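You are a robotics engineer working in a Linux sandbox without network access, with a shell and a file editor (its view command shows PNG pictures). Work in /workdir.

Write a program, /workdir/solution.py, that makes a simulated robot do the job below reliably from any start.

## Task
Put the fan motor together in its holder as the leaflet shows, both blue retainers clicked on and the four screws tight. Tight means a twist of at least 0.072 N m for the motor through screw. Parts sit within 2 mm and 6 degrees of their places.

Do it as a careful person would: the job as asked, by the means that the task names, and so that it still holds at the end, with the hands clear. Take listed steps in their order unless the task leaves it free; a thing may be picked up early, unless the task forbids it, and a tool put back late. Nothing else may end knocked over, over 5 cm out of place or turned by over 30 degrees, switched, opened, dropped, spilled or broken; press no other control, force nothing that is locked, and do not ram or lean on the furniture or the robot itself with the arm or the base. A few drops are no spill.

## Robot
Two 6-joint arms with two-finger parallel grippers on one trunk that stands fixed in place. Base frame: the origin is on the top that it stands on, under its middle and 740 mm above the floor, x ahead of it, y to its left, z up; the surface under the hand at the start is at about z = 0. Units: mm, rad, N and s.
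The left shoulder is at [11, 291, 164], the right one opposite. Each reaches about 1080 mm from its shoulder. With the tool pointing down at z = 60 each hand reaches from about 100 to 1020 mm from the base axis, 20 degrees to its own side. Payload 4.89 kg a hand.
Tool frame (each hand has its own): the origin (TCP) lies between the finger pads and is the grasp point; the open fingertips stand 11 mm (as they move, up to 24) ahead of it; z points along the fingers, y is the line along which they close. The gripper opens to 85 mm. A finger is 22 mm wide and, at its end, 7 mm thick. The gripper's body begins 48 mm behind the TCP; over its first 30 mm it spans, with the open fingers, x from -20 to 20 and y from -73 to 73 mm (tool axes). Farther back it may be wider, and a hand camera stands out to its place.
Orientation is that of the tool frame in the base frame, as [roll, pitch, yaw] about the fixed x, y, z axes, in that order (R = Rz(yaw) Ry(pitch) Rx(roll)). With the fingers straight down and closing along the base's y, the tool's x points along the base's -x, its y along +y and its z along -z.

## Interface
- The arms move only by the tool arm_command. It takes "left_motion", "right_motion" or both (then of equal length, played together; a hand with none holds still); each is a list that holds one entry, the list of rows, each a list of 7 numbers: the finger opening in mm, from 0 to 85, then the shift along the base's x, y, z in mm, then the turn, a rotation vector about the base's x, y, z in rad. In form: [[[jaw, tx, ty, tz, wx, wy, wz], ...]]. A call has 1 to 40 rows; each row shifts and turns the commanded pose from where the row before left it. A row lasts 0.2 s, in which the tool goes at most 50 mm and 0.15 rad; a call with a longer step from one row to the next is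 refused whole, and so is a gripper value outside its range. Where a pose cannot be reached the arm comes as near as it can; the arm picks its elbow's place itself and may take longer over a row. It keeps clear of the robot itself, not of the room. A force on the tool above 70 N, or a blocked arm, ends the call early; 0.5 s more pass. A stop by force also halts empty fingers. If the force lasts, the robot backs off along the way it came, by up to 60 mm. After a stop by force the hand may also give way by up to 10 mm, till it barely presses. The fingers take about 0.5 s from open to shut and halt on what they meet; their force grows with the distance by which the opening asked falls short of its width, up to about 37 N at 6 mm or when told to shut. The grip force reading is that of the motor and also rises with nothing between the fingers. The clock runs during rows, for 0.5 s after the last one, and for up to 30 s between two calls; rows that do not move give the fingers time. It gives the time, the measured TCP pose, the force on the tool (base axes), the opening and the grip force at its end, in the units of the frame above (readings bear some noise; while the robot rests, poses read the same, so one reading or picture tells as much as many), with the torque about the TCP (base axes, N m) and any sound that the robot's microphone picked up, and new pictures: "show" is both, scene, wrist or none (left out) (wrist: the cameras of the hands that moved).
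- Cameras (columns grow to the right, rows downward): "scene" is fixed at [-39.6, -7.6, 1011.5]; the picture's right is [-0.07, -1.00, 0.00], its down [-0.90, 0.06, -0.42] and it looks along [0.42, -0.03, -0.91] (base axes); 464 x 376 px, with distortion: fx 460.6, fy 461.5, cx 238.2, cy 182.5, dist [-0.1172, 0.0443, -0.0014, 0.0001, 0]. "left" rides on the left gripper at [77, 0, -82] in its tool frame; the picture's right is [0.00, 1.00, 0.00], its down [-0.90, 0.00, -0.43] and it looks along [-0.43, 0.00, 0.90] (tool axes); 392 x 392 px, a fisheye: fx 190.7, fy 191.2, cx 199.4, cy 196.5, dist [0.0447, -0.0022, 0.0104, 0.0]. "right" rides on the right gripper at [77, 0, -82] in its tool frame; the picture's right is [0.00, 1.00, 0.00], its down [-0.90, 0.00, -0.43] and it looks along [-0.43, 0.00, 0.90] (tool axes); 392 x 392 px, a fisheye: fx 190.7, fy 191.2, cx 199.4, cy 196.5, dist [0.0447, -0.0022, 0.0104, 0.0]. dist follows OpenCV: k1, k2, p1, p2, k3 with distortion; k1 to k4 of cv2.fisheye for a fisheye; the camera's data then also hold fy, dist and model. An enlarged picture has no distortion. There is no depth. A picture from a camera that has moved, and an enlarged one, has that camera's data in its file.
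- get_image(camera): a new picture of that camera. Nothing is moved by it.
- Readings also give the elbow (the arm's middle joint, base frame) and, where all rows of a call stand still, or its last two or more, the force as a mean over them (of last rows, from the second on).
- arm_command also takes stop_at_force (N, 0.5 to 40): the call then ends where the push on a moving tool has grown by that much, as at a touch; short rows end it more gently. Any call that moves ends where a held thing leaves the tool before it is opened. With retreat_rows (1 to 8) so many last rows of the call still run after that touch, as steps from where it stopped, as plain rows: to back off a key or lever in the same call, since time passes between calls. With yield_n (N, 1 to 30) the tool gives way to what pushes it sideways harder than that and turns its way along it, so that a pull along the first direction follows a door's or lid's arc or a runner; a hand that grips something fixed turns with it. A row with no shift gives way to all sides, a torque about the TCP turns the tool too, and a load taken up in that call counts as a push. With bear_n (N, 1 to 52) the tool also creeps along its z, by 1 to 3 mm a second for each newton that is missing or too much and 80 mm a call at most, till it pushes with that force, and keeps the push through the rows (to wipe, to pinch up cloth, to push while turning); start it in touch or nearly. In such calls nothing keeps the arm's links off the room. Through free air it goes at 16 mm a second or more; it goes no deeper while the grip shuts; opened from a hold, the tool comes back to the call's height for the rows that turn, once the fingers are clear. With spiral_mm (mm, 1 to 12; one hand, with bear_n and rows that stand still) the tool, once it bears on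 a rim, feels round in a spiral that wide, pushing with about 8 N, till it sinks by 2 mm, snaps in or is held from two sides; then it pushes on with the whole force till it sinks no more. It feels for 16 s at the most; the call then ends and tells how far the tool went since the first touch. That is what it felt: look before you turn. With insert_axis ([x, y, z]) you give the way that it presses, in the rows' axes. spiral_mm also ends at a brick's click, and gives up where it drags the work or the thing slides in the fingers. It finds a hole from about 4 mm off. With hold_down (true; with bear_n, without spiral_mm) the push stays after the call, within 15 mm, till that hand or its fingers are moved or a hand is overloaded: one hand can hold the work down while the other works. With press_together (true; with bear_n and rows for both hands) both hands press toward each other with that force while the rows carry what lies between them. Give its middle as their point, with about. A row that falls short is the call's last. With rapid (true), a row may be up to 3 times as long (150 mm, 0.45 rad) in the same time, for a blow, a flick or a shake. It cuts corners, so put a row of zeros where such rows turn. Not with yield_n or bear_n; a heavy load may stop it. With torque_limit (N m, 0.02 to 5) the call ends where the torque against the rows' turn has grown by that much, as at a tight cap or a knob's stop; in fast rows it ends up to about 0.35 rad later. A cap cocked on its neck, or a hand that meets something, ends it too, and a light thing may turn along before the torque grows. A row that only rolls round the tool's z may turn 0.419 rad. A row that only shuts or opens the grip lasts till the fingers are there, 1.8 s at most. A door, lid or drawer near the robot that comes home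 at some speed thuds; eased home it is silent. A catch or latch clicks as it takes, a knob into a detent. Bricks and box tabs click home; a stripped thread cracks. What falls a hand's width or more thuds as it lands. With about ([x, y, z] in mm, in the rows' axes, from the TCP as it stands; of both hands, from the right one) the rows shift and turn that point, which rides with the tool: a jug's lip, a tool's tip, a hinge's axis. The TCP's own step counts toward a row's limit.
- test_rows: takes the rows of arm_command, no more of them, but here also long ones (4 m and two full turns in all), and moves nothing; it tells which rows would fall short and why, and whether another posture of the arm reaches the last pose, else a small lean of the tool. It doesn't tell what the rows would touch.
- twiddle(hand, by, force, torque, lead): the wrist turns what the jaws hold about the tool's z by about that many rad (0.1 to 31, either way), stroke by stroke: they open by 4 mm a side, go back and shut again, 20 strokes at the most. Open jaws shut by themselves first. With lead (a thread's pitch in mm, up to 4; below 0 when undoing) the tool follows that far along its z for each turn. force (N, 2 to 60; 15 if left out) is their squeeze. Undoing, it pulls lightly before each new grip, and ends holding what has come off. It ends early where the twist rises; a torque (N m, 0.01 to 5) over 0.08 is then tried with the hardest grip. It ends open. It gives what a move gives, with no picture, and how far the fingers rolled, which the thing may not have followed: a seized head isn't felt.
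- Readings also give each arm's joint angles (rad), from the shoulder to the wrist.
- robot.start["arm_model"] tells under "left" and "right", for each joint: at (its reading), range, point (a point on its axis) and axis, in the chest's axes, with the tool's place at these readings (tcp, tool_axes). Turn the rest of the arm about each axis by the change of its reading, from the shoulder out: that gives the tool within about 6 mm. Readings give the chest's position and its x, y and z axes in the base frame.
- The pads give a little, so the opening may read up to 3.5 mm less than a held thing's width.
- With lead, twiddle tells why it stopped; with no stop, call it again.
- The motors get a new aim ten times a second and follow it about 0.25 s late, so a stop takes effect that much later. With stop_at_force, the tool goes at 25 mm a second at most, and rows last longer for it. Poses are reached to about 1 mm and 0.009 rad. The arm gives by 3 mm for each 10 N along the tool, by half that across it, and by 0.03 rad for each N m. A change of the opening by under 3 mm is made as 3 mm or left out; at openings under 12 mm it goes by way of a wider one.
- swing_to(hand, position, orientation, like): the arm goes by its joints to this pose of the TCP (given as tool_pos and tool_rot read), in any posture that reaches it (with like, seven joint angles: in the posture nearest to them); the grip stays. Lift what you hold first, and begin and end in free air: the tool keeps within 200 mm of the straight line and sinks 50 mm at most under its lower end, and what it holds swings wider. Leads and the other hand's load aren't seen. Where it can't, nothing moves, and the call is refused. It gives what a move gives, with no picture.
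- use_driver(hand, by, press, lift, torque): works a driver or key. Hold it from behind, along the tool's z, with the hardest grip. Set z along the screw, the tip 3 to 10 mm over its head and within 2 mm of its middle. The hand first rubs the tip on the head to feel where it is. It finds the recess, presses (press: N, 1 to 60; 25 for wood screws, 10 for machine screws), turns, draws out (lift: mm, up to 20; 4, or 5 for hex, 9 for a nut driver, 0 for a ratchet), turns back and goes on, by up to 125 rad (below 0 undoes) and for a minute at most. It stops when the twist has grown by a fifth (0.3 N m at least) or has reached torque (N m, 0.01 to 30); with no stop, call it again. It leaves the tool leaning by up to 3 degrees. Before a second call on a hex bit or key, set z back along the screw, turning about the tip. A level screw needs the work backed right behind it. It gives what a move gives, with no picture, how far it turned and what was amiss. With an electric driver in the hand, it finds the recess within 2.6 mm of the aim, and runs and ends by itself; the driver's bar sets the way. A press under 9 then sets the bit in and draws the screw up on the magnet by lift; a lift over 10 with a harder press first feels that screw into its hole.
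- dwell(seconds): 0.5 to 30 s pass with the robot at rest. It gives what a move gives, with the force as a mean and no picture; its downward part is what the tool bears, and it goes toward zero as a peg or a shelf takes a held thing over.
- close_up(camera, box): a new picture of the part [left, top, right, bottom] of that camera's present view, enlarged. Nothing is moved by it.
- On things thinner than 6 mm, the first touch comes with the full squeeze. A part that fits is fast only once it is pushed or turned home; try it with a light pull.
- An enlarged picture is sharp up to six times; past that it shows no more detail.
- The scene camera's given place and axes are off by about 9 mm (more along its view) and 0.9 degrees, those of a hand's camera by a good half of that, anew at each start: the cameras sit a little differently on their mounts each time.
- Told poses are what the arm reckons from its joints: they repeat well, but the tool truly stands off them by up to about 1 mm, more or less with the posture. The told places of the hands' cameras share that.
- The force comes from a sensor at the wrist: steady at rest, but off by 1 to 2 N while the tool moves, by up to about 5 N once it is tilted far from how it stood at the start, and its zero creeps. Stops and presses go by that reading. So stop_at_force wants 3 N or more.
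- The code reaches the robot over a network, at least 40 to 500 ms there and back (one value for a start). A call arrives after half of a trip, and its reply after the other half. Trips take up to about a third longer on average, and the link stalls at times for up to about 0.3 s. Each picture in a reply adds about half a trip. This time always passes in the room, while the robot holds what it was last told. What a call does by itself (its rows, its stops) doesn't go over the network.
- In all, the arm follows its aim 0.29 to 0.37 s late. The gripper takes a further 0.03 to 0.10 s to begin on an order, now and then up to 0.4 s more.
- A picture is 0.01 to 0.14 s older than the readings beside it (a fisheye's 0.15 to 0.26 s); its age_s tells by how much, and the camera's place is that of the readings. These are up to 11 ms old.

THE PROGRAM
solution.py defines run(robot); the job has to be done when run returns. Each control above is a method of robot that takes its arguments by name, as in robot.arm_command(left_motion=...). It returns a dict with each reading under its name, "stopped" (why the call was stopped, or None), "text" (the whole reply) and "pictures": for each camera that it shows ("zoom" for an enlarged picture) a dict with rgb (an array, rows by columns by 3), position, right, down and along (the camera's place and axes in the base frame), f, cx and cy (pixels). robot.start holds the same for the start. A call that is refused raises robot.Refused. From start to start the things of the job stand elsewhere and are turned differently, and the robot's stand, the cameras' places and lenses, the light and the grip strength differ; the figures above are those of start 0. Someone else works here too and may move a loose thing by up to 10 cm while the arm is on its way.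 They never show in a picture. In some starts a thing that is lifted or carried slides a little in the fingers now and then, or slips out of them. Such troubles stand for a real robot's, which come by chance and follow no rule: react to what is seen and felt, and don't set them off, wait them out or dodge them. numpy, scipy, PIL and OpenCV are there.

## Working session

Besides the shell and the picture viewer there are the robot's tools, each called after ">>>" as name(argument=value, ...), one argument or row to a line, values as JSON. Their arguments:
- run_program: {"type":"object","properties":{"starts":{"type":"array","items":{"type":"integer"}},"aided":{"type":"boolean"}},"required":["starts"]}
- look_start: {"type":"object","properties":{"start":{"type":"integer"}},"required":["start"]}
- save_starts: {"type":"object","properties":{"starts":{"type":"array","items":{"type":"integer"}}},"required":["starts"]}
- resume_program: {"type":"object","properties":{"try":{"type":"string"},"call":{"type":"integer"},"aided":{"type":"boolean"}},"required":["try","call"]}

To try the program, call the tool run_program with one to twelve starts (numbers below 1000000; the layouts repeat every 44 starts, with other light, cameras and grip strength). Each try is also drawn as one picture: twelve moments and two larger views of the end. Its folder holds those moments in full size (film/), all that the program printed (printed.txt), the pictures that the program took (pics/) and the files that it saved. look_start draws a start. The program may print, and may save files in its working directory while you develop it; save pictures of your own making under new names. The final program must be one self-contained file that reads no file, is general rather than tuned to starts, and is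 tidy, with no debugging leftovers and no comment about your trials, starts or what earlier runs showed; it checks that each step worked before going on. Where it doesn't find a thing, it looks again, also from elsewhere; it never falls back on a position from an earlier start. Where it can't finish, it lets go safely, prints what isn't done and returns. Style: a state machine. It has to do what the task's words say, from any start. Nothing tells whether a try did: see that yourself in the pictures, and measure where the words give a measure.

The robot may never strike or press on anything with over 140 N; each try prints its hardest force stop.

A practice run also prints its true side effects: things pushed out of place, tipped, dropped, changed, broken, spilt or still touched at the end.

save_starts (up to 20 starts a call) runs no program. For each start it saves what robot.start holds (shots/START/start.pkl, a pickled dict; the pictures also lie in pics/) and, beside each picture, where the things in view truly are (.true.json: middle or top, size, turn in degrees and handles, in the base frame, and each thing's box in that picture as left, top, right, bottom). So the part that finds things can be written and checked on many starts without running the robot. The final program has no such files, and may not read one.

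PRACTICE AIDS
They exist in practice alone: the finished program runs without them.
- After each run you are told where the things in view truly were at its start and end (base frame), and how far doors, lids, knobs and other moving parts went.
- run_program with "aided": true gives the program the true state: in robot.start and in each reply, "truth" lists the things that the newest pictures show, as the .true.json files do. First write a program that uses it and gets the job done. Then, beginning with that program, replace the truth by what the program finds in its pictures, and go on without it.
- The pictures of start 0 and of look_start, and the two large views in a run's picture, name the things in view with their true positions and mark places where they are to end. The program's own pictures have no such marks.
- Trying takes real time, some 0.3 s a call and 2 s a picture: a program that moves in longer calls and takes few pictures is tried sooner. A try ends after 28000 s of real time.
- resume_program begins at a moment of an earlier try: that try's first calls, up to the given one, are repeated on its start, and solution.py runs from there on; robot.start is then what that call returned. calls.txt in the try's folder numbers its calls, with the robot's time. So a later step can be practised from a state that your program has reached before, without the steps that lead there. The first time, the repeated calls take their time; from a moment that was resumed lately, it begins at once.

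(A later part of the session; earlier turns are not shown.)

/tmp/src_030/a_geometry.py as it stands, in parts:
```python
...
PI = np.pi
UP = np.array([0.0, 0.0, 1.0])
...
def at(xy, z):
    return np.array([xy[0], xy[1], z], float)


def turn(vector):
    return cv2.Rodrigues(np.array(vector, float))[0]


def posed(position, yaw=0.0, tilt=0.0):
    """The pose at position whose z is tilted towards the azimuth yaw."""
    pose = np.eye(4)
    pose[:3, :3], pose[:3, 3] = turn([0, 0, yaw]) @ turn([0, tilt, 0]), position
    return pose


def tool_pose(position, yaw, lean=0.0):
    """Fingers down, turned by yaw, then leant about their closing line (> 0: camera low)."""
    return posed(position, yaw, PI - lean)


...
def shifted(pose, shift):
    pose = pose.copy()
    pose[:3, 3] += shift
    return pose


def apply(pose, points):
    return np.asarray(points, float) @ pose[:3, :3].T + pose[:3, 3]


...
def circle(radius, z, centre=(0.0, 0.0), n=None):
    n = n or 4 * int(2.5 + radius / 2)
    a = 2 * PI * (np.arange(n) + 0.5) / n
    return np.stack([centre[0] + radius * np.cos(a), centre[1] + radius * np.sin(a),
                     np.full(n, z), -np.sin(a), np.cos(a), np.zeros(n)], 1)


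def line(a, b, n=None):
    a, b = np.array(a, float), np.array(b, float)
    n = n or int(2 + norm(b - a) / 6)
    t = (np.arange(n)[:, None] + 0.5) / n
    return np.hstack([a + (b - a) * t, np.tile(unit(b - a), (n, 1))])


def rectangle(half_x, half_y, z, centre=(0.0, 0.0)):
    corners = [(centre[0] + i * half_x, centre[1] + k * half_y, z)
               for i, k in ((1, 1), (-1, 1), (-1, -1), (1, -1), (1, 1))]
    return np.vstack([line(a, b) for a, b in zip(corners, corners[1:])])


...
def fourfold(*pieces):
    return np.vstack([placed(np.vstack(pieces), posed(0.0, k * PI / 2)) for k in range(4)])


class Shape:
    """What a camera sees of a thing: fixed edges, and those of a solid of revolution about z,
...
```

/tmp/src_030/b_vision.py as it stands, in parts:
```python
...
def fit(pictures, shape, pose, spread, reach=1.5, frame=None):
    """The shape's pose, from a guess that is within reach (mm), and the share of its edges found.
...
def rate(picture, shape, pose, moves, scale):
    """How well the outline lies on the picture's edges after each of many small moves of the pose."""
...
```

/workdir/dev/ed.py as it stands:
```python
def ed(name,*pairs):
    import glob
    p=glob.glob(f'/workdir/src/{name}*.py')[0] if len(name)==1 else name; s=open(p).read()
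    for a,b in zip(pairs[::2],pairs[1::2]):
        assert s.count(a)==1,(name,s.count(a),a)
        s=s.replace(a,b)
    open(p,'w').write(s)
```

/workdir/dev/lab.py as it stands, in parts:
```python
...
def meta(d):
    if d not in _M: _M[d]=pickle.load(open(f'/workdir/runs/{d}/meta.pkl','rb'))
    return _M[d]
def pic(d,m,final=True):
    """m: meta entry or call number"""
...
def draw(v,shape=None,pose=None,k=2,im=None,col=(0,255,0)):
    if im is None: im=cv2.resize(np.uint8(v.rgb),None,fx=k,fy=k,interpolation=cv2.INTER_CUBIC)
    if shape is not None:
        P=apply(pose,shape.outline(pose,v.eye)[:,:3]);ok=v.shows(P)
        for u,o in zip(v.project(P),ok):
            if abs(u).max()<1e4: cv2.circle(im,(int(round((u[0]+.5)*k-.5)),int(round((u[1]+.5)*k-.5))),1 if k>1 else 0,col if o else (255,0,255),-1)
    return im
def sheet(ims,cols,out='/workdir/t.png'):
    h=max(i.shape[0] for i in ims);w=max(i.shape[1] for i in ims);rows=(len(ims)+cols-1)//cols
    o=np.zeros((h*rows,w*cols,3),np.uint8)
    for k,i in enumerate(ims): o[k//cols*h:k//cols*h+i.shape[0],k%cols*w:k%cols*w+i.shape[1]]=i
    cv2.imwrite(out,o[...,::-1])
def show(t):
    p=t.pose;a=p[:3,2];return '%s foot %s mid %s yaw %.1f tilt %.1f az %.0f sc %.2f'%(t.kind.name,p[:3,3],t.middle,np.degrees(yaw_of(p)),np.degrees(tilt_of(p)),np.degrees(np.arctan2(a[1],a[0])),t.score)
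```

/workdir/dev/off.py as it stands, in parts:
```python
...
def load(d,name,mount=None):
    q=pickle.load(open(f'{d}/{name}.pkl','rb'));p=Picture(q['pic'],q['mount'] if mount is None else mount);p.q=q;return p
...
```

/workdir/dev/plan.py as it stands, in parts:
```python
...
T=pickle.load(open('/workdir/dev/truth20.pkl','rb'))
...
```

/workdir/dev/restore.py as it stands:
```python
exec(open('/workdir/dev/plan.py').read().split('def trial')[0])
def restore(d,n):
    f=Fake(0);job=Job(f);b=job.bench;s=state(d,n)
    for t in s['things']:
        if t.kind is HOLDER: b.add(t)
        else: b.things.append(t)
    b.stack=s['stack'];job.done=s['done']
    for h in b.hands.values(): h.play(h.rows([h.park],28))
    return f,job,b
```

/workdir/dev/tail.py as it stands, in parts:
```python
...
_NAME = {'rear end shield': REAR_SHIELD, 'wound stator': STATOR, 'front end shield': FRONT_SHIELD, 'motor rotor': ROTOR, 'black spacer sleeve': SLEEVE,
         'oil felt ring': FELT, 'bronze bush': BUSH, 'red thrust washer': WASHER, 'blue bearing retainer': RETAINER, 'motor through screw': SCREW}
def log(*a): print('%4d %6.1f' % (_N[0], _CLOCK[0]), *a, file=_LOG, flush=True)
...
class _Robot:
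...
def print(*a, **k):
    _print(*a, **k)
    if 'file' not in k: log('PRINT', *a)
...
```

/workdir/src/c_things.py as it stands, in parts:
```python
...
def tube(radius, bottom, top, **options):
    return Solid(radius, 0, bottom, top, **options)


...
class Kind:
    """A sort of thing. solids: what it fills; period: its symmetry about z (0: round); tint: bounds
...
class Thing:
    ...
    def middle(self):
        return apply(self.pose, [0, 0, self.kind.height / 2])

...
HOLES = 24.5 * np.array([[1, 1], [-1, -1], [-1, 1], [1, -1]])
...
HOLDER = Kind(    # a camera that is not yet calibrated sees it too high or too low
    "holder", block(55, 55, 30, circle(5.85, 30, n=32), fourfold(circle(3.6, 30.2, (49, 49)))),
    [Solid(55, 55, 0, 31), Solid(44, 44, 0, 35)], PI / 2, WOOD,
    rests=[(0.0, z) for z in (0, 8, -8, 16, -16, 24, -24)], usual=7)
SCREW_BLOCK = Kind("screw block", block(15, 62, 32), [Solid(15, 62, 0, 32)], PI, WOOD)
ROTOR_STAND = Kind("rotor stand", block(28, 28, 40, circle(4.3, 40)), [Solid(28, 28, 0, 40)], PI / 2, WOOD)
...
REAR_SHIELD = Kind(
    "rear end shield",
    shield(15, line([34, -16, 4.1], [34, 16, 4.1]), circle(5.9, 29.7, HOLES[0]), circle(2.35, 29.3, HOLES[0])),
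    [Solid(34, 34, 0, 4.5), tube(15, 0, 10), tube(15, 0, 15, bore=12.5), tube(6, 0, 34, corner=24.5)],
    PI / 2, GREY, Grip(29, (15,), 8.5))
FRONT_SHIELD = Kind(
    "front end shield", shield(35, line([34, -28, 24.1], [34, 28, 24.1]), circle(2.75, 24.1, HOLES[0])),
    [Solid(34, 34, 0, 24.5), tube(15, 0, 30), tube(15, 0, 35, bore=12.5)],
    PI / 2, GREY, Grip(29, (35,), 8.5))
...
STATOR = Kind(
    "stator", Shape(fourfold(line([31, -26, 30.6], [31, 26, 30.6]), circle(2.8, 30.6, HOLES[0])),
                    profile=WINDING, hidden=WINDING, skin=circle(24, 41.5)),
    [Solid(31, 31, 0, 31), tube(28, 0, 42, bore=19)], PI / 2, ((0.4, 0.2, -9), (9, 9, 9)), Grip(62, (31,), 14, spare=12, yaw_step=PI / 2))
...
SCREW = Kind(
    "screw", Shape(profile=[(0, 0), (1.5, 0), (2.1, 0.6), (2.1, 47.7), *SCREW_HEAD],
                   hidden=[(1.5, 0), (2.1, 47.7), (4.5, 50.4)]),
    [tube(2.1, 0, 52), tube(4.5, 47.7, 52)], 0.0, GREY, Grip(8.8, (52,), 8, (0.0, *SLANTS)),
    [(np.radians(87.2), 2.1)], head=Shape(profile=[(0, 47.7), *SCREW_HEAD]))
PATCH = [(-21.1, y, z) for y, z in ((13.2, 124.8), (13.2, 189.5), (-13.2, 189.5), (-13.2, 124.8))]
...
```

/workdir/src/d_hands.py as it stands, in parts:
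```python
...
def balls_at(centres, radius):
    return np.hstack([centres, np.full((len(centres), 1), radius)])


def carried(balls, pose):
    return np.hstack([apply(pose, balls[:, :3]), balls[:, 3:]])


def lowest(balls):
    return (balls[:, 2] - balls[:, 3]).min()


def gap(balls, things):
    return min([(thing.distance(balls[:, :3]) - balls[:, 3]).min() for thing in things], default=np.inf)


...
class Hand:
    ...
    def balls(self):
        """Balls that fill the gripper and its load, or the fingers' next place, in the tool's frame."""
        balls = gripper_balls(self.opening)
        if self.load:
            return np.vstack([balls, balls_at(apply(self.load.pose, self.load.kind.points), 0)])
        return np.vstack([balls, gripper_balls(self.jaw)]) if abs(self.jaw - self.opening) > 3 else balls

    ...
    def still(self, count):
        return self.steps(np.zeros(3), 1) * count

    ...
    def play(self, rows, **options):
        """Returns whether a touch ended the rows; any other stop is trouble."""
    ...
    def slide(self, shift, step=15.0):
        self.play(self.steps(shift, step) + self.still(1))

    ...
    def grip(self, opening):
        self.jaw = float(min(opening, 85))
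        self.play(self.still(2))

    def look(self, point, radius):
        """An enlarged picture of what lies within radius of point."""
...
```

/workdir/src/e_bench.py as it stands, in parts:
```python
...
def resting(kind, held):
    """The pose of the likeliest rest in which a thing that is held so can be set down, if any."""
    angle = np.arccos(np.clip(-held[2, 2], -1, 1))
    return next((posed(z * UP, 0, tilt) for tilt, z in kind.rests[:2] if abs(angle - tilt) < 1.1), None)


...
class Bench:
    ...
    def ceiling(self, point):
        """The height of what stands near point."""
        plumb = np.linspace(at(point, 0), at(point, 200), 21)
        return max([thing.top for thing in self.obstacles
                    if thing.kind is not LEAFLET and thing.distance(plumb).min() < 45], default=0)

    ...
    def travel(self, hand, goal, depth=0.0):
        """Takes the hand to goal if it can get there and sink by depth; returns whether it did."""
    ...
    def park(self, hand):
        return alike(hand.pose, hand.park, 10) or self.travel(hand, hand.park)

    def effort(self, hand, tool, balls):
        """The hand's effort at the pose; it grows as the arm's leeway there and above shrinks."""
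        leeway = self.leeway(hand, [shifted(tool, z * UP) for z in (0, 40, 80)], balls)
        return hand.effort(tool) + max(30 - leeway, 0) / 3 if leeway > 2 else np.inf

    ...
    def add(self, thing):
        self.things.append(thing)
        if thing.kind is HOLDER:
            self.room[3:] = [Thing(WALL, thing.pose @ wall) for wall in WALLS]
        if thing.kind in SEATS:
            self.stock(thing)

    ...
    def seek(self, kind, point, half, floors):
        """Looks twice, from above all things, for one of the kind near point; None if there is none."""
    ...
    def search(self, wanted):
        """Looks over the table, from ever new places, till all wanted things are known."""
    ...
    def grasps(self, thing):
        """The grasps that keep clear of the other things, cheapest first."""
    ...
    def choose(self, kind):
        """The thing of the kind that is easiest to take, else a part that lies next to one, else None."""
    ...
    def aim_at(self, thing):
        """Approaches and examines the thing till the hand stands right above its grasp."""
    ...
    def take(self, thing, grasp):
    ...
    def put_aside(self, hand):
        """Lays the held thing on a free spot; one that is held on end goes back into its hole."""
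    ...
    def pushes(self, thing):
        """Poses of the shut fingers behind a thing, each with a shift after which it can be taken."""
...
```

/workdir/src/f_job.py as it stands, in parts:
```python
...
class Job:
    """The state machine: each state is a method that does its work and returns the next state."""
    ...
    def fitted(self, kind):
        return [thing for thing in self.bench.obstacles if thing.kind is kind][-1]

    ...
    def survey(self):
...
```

```bash
cd /workdir && export OMP_NUM_THREADS=1 && cat > /tmp/e1.py <<'EOF'
exec(open('/workdir/dev/ed.py').read())
ed('c', '''    [(np.radians(87.2), 2.1)], head=Shape''', '''    [(np.radians(87.2), 2.1), (0.0, 0.0)], steady=2, head=Shape''')
ed('e', '''    return next((posed(z * UP, 0, tilt) for tilt, z in kind.rests[:2] if abs(angle - tilt) < 1.1), None)''',
'''    return next((posed(z * UP, 0, tilt) for tilt, z in kind.rests[:2]
                 if abs(angle - tilt) < 1.1 and (tilt or not kind.head)), None)''')
EOF
python /tmp/e1.py && cat > /tmp/t_e.py <<'EOF'
exec(open('/workdir/dev/restore.py').read())
f,job,b=restore('031_start65',1548)
for t in b.things: print(show(t))
pose=posed([0,0,2.1],np.radians(-91),np.radians(87.2)); pose=shifted(pose,at(np.array([387,-136])-Thing(SCREW,pose).middle[:2],0))
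t=Thing(SCREW,pose);print(show(t))
b.things.append(t)
print('grasps',next(b.grasps(t),None))
b.things.remove(t)
body=apply(t.pose,t.kind.points)
print('gap',gap(balls_at(body,0),b.obstacles))
for length,heading in itertools.product((30,60,100),np.arange(16)*PI/8):
    ahead=turn(heading*UP).T[0]
    track = balls_at(np.vstack([body + way * ahead for way in range(20, length + 21, 10)]), 0)
    g=gap(track,b.obstacles+b.room)
    if g>-1: print(length,np.degrees(heading),'%.1f'%g,[any(b.grasps(Thing(SCREW,shifted(pose,(length+m)*ahead)))) for m in (-6,10)])
print(next(b.pushes(t),None))
EOF
python /tmp/t_e.py; W=170 ./lg 031_start65 1480 1560 | grep -v '^ *[0-9]* *[0-9.]*    \.' | tail -30
```

```text
holder foot [320.11  74.91   0.  ] mid [320.11  74.91  17.5 ] yaw 0.2 tilt 0.0 az 0 sc 1.00
leaflet foot [522.09  46.62   0.  ] mid [615.01  46.12 132.7 ] yaw -0.3 tilt 35.0 az -0 sc 1.00
driver stand foot [ 420.52 -284.75    0.  ] mid [ 420.52 -284.75   35.  ] yaw 0.2 tilt 0.0 az 0 sc 1.00
driver foot [ 420.52 -284.75    6.  ] mid [ 420.52 -284.75  116.  ] yaw -89.8 tilt 0.0 az 0 sc 1.00
screw block foot [ 409.36 -135.45    0.  ] mid [ 409.36 -135.45   16.  ] yaw 0.1 tilt 0.0 az 0 sc 1.00
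rotor stand foot [405.48 319.2    0.  ] mid [405.48 319.2   20.  ] yaw -0.1 tilt 0.0 az 0 sc 1.00
batten foot [ 304.76 -210.61    0.  ] mid [ 304.76 -210.61    4.5 ] yaw 0.0 tilt 0.0 az 0 sc 1.00
retainer foot [269.67 -93.59   0.  ] mid [269.67 -93.59   5.5 ] yaw 0.0 tilt 0.0 az 0 sc 1.00
felt ring foot [ 493.45 -207.85    0.  ] mid [ 493.45 -207.85    5.  ] yaw 0.0 tilt 0.0 az 0 sc 1.00
bush foot [ 208.62 -212.82    0.  ] mid [ 208.62 -212.82    6.  ] yaw 0.0 tilt 0.0 az 0 sc 1.00
screw foot [ 387.45 -110.03    2.1 ] mid [ 387.   -136.      3.37] yaw -91.0 tilt 87.2 az -91 sc 1.00
grasps None
gap 3.268882954975993
30 90.0 3.2 [False, False]
30 112.5 10.9 [False, False]
30 135.0 17.4 [False, False]
30 157.5 21.7 [False, True]
30 180.0 23.3 [False, True]
30 202.5 21.8 [False, True]
30 225.0 7.6 [False, False]
30 247.49999999999997 11.0 [False, False]
30 270.0 3.3 [False, False]
60 90.0 3.1 [False, False]
60 112.5 10.9 [False, False]
60 135.0 17.4 [True, True]
60 157.5 21.7 [True, True]
60 180.0 23.3 [True, True]
60 202.5 12.2 [True, True]
60 247.49999999999997 5.0 [False, False]
100 90.0 3.1 [False, True]
100 112.5 10.9 [True, True]
100 135.0 17.0 [True, True]
100 180.0 1.4 [True, True]
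None
1496 2410.5   locate screw ['0.37 t87 a91 [377. 107.  11.]']
1496 2410.5 seek screw [380.18 105.64   3.37] -> None | TRUE [295.0, 99.0, 83.0] yaw -133.0 tilt 0 z [57.0, 109.0] d=[ 85.18   6.64 -79.63]
1502 2419.1   locate screw ['0.42 t87 a1 [573. 263.   3.]', '0.33 t88 a178 [572. 270.   8.]']
1502 2419.1 seek screw [572.88 261.3    3.37] -> None | TRUE [295.0, 99.0, 83.0] yaw -133.0 tilt 0 z [57.0, 109.0] d=[277.88 162.3  -79.63]
1508 2426.7   locate screw ['0.38 t87 a-92 [544. 287.   3.]', '0.30 t87 a-99 [547. 287.   3.]']
1508 2426.7 seek screw [542.94 283.89   3.37] -> None | TRUE [295.0, 99.0, 83.0] yaw -133.0 tilt 0 z [57.0, 109.0] d=[247.94 184.89 -79.63]
1548 2468.1   locate screw ['0.60 t87 a-91 [ 387. -136.    3.]', '0.59 t87 a-91 [ 387. -136.    3.]']
1548 2468.1 seek screw [ 387.21 -135.62    3.37] -> screw foot [ 387.29 -110.02    2.14] mid [ 386.82 -135.98    3.39] yaw -91.0 tilt 87.2 sc 0.60 | TRUE [387.0, -135.0, 
1548 2468.1 found screw foot [ 387.29 -110.02    2.14] mid [ 386.82 -135.98    3.39] yaw -91.0 tilt 87.2 sc 0.60
1548 2468.1 == STATE PICK 13 screw cpu 205
1548 2468.1 == STATE NUDGE 13 screw cpu 205
1548 2468.1 PRINT nudge: neither hand can get at the screw
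1548 2468.1 == STATE RECOVER 13 screw cpu 223
1549 2487.6 == STATE FIND 13 screw cpu 223
```

```bash
cd /workdir && ls runs | sed 's/_start.*//' | sort | uniq -c | tail -14 | tr '\n' ' '; echo; for r in 022 023 024 025 026 027 028 029 030 031; do grep -h "PRINT" runs/${r}_*/log.txt 2>/dev/null | grep -v injected | grep -E "slipped|not where the fingers" | sed 's/.*PRINT //; s/of the .* hand//' ; done | sort | uniq -c | sort -rn; cat dev/stat.py | head -30
```

```text
      1 018       1 019      10 020       2 021       4 022      12 023       1 024      10 025       1 026      10 027      10 028      10 029      12 030      12 031 
     14 pick: the felt ring is not where the fingers took it
      7 place: the rotor is not where the fingers took it
      6 place: the screw is not where the fingers took it
      4 pick: the rotor slipped out 
      3 place: the rear end shield is not where the fingers took it
      3 place: the front end shield slipped out 
      3 place: the bush slipped out 
      3 pick: the washer is not where the fingers took it
      3 pick: the rotor is not where the fingers took it
      2 place: the rotor slipped out 
      2 place: the retainer slipped out 
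      2 place: the retainer is not where the fingers took it
      2 pick: the sleeve slipped out 
      2 pick: the retainer is not where the fingers took it
      2 pick: the front end shield slipped out 
      1 put_aside: the rotor slipped out 
      1 put_aside: the front end shield slipped out 
      1 place: the washer slipped out 
      1 place: the stator slipped out 
      1 place: the sleeve slipped out 
      1 place: the screw slipped out 
      1 place: the felt ring is not where the fingers took it
      1 pick: the washer slipped out 
      1 pick: the stator slipped out 
      1 pick: the retainer slipped out 
      1 pick: the rear end shield slipped out 
      1 pick: the felt ring slipped out 
import glob,re,sys,collections,numpy as np
low=collections.defaultdict(list);sig=collections.defaultdict(list);nf=collections.defaultdict(list)
def vec(s): return np.array(s.split(),float)
for pre in sys.argv[1:]:
  for d in sorted(glob.glob('/workdir/runs/%s_*'%pre)):
    st=None;seen=set()
    for l in open(d+'/log.txt'):
        m=re.search(r'== STATE (\w+) (\d+) (.*) cpu',l)
        if m: st=(m[1],int(m[2]),m[3]);n=0;continue
        if not st: continue
        n+='stop_at_force' in l
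        k=(st[1] if not 10<=st[1]<=13 else 10,st[2])
        if 'lowered' in l and ('l',st[1]) not in seen:
            a,b=re.findall(r'\[([^]]*)\]',l);low[k].append(vec(a)-vec(b));nf[k].append(n);seen.add(('l',st[1]))
        if 'sighted' in l and st[0]=='CONFIRM' and ('l',st[1]) in seen and st[1] not in seen:
            sig[k].append([*vec(re.search(r'miss \[([^]]*)\]',l)[1]),float(re.search(r' sc (\S+)',l)[1]),float(re.search(r' tilt (\S+)',l)[1])]);seen.add(st[1])
np.set_printoptions(precision=2,suppress=True)
for k in sorted(low):
    a=np.array(low[k]);s=np.array(sig[k])
    print('%2d %-8s'%(k[0],k[1][:8]),'low z %.1f..%.1f'%(a[:,2].min(),np.sort(a[:,2])[-2]),'%.1f'%a[:,2].max(),'feels',np.sort(nf[k])[-4:],'| xy',np.sort(np.hypot(s[:,0],s[:,1]))[-2:],'z %.1f'%s[:,2].min(),np.sort(s[:,2])[-2:],'sc',np.sort(s[:,3])[:2],'tilt %.1f'%s[:,4].max())
```

```bash
cd /workdir && export OMP_NUM_THREADS=1 && cat > /tmp/v.py <<'EOF'
exec(open('/workdir/dev/lab.py').read())
ims=[]
for d,lo,hi in (('031_start71',740,790),('031_start69',0,0)):
    for m in meta(d):
        if m['who']=='seek' and lo<=m['n']<=hi:
            p=pic(d,m);print(d,m['n'],m['point'],m['radius'],p.rgb.shape,[ (t['centre'],t.get('yaw'),t.get('tilt')) for t in m['truth'] if 'front' in t['name']])
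            ims.append(cv2.resize(np.uint8(p.rgb),(600,600),interpolation=cv2.INTER_CUBIC))
sheet(ims[:6],3)
EOF
python /tmp/v.py; W=200 ./lg 031_start69 0 3000 | grep -E "INJECT|seek|PRINT" | head -20
```

```text
031_start71 746 [320.54 -24.81  80.  ] 108.08326112068522 (392, 392, 3) []
031_start71 749 [320.54 -24.81  80.  ] 108.08326112068522 (392, 392, 3) []
031_start71 783 [439.66 129.23  17.5 ] 68.08326112068522 (392, 392, 3) []
031_start71 786 [439.66 129.23  17.5 ] 68.08326112068522 (392, 392, 3) []
  63  103.1 seek driver stand [ 420.16 -436.37   35.  ] -> driver stand foot [ 420.25 -435.71    0.  ] mid [ 420.25 -435.71   35.  ] yaw 0.2 tilt 0.0 sc 0.75 
  69  126.1 seek retainer [461.35 -38.93   5.5 ] -> retainer foot [461.8  -38.16   0.  ] mid [461.8  -38.16   5.5 ] yaw 0.0 tilt 0.0 sc 0.65 | TRUE [462.0, -38.0, 5.0] yaw -170.0 tilt 0 z [0.0, 11.0] 
 284  495.1 INJECT drop of stator at row 12
 285  500.6 INJECT dropped near [320.22 -74.57  98.13]
 285  500.6 PRINT place: the stator slipped out of the left hand (injected)
 300  525.1 seek stator [319.91 -75.21  30.  ] -> None | TRUE [357.0, -38.0, 60.0] yaw 93.0 tilt 27 z [22.0, 99.0] d=[-37.09 -37.21 -30.  ]
 300  525.1 PRINT confirm: the stator does not sit in its place
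 409  630.3 PRINT find: no stator is to be seen
 518  735.7 PRINT find: no stator is to be seen
 627  841.4 PRINT find: no stator is to be seen
 736  946.3 PRINT find: no stator is to be seen
 845 1051.7 PRINT find: no stator is to be seen
 954 1157.2 PRINT find: no stator is to be seen
1063 1264.0 PRINT find: no stator is to be seen
1172 1372.2 PRINT find: no stator is to be seen
1281 1479.1 PRINT find: no stator is to be seen
1390 1585.3 PRINT find: no stator is to be seen
1499 1691.4 PRINT find: no stator is to be seen
```

View /workdir/t.png

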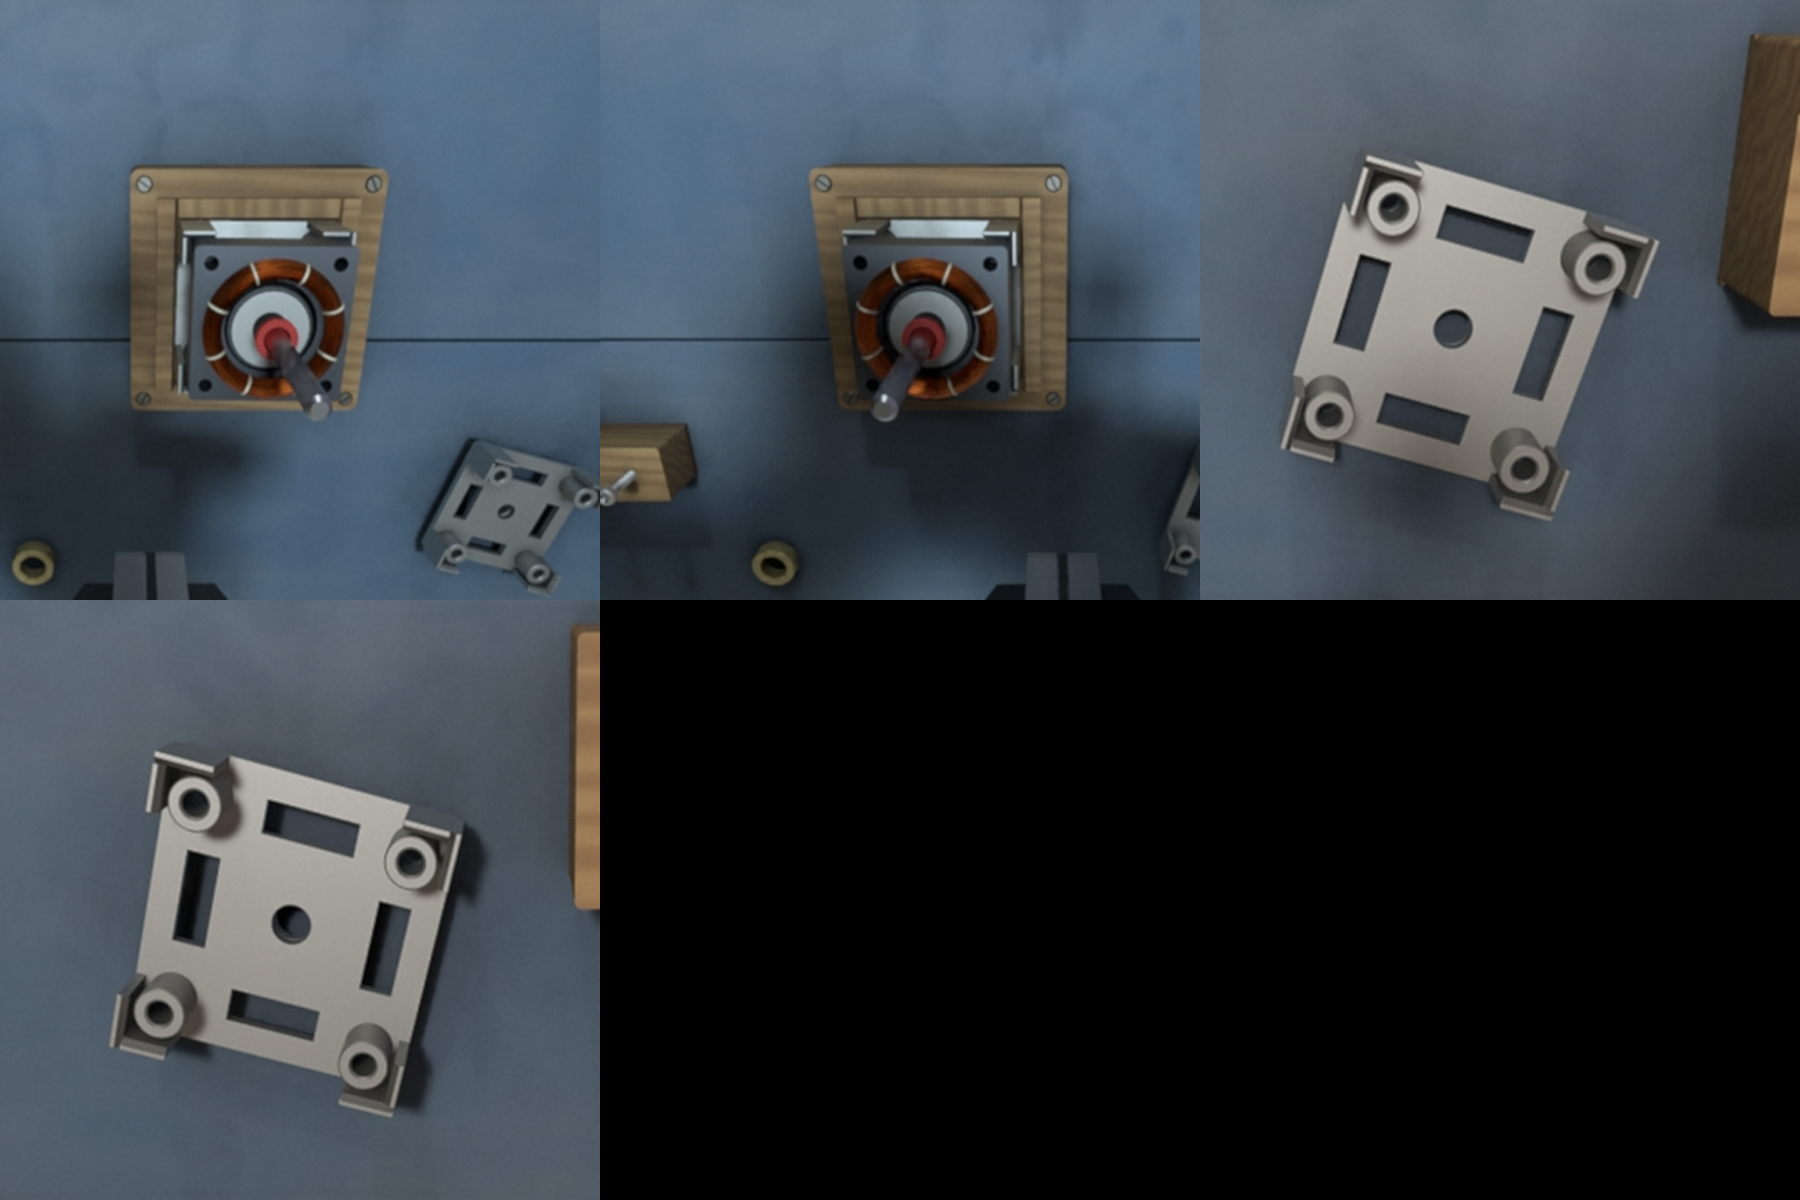

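```bash
cd /workdir && export OMP_NUM_THREADS=1 && cat > /tmp/v.py <<'EOF'
exec(open('/workdir/dev/lab.py').read())
d='031_start71'
P=[pic(d,n) for n in (783,786)]
E=fourfold(rectangle(4,11,20.5,(23,0)),line([34,-16,20.5],[34,16,20.5]))
S=Shape(E,circle(4.75,20.5),skin=E)
poses=[posed([440,129,35],y,PI) for y in np.arange(0,PI/2,.05)]
sc,pose=search(P[0],S,poses,15,1.0)[0];print(sc)
pose,sh=fit(P,S,pose,(3,3,0,0,0,.1),2);print(sh,show(Thing(FRONT_SHIELD,pose)))
# triangulate details in the thing's frame
def fitone(f,x0,spread):
    class Sh:
        def __init__(s): s.x=np.array(x0,float)
    best=[]
    for x in itertools.product(*[np.arange(a-s,a+s+.01,st) for a,(s,st) in zip(x0,spread)]):
        sh=Shape(f(*x),skin=E);best.append((sum(rate(p,sh,pose,np.eye(4)[None],.3)[0] for p in P)/2,x))
    best.sort(reverse=True);print([('%.2f'%a,np.round(b,1).tolist()) for a,b in best[:4]])
fitone(lambda r,z:fourfold(circle(r,z,HOLES[0])),(6,4),((.6,.3),(3,1)))
fitone(lambda r,z:fourfold(circle(r,z,HOLES[0])),(2.7,4),((.6,.3),(3,1)))
fitone(lambda x,z:fourfold(line([x,21,z],[x,31,z]),line([x,-21,z],[x,-31,z])),(33,0),((1.5,.3),(2,1)))
ims=[]
M=Shape(E,fourfold(circle(5.9,4,HOLES[0]),*[line([34,s*a,z],[34,s*b,w]) for s in (1,-1) for a,z,b,w in ((19,0,32,0),(19,0,19,20))]),skin=E)
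for p in P: ims.append(draw(p,M,pose,k=3)[100:1050,100:1000])
sheet(ims,2)
EOF
python /tmp/v.py
```

```text
0.9637700319290161
1.0 front end shield foot [442.03 125.53  35.  ] mid [442.03 125.53  17.5 ] yaw -105.5 tilt 180.0 az 74 sc 1.00
[('0.95', [5.7, 5.0]), ('0.92', [5.7, 6.0]), ('0.91', [5.4, 5.0]), ('0.90', [5.7, 4.0])]
[('0.97', [3.0, 6.0]), ('0.96', [3.0, 5.0]), ('0.95', [2.7, 6.0]), ('0.95', [3.3, 6.0])]
[('0.97', [32.7, 0.0]), ('0.97', [34.2, 1.0]), ('0.97', [33.9, 0.0]), ('0.97', [33.9, 1.0])]
```

View /workdir/t.png

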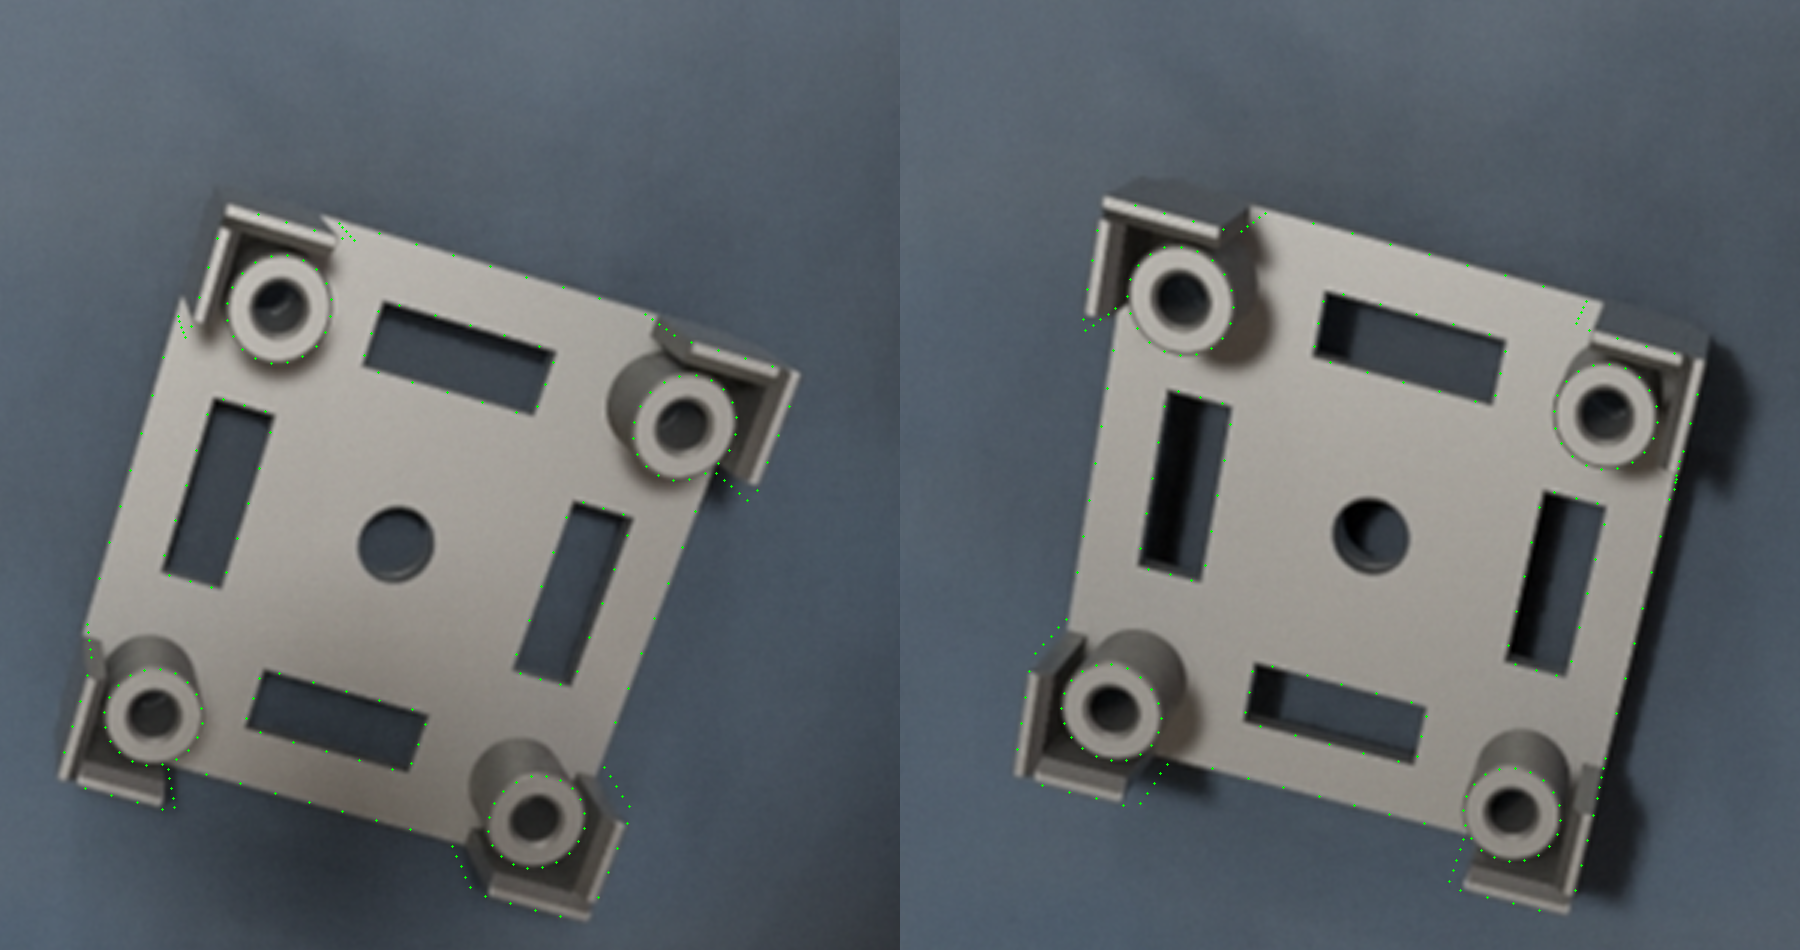

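```bash
cd /workdir && cat build.sh && python - <<'EOF'
import pickle
M=pickle.load(open('/workdir/runs/031_start71/meta.pkl','rb'))
for m in M:
    if m['n'] in (783,): print(m['truth'])
EOF
cat > dev/topple.py <<'EOF'


# ======================================================== development only: topple the big parts
def _topple(job, kind, r):
    bench = job.bench
    thing = bench.choose(kind)
    if not thing: return None
    grasp = bench.aim_at(thing); hand = job.hand = grasp.hand
    bench.take(thing, grasp)
    for _ in range(60):
        mode = r.choice(['edge', 'tumble'], p=[0.45, 0.55])
        if mode == 'edge':
            fix = job.fitted(HOLDER if r.random() < 0.7 else ROTOR_STAND if r.random() < 0.5 else SCREW_BLOCK)
            a = r.random() * 2 * PI; d = np.array([np.cos(a), np.sin(a), 0])
            s = fix.kind.solids[0]
            xy = fix.pose[:3, 3] + d * (min(s.half_x / abs(d[0]), s.half_y / abs(d[1])) + r.uniform(-20, 15))
            lean, z = 0.0, bench.ceiling(xy) + r.uniform(15, 50)
        else:
            xy = np.array([r.uniform(230, 430), r.uniform(-250, 250), 0])
            if gap(balls_at(xy[None] + 5 * UP, 0), bench.obstacles) < 75: continue
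            lean, z = -np.radians(r.uniform(60, 100)), r.uniform(50, 130)
        tool = tool_pose(at(xy, 100), r.random() * 2 * PI, lean)
        tool = shifted(tool, at(xy - Thing(kind, tool @ hand.load.pose).middle[:2] + tool[:2, 3] * 0, z - lowest(carried(hand.balls(), tool))) if False else 0)
        tool = shifted(tool, at(xy[:2] - Thing(kind, tool @ hand.load.pose).middle[:2], z - lowest(carried(hand.balls(), tool))))
        if bench.effort(hand, tool, hand.balls()) < 10 and bench.travel(hand, tool): break
    else:
        bench.put_aside(hand); return None
    log('TOPPLE', kind.name, mode, xy, np.degrees(lean), z)
    hand.load = None
    hand.grip(85 if kind is STATOR else 55); hand.play(hand.still(5)); hand.slide(70 * UP)
    return xy
def _pair(bench, kind, point, half):
    x, y = np.clip(point[:2], (280, -330), (450, 330))
    hand = bench.hands[1 if y > 0 else -1]; hand.jaw = 0.0
    for aside in (-50, 50):
        if bench.travel(hand, tool_pose([x, y + aside, 275], 0)): hand.look(point, kind.span + half + 5)
def _truth_of(kind):
    return next((t for t in _TRUTH.get('now', []) if _NAME.get(t['name']) is kind), None)
def run(robot):
    job = _JOB[0] = Job(_Robot(robot)); bench = job.bench
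    r = np.random.default_rng(int(np.asarray(robot.start['pictures']['scene']['rgb'], float).sum()) % 100000)
    job.survey()
    for kind in r.permutation([REAR_SHIELD, STATOR, FRONT_SHIELD]):
        for _ in range(3):
            try:
                xy = _topple(job, kind, r)
                if xy is None: break
                _pair(bench, kind, at(xy, 30), 55)
                t = _truth_of(kind)
                log('LANDED', kind.name, t and (t['centre'], t.get('yaw'), t.get('tilt')))
                if t: _pair(bench, kind, np.array(t['centre']), 15)
                if t and (t.get('tilt') or 0) < 3 and (seen := bench.seek(kind, np.array(t['centre']), 15, [0, 30])):
                    bench.add(seen); continue
                c = np.array(t['centre']) if t else at(xy, 30)
                bench.things.append(Thing(Kind('heap', None, [tube(55, 0, c[2] + 45)]), posed(at(c, 0))))
                break
            except Trouble as e:
                log('PRINT', e); break
    for h in bench.hands.values(): bench.park(h)
    log('END')
EOF
sed -i '/if False else 0/d' dev/topple.py
```

```text
#!/bin/sh
cd /workdir
case "$1" in
final) cat src/[a-z]_*.py > solution.py;;
inject) cat src/[a-z]_*.py dev/tail.py dev/inject.py > solution.py;;
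*) cat src/[a-z]_*.py dev/tail.py > solution.py;;
esac
python -m py_compile solution.py && wc -l solution.py
[]
```

```bash
cd /workdir && cat > build.sh <<'EOF'
#!/bin/sh
cd /workdir
case "$1" in
final) cat src/[a-z]_*.py > solution.py;;
"") cat src/[a-z]_*.py dev/tail.py > solution.py;;
*) cat src/[a-z]_*.py dev/tail.py $(for k in "$@"; do echo dev/$k.py; done) > solution.py;;
esac
python -m py_compile solution.py && wc -l solution.py
EOF
./build.sh topple
```

```text
1911 solution.py
```

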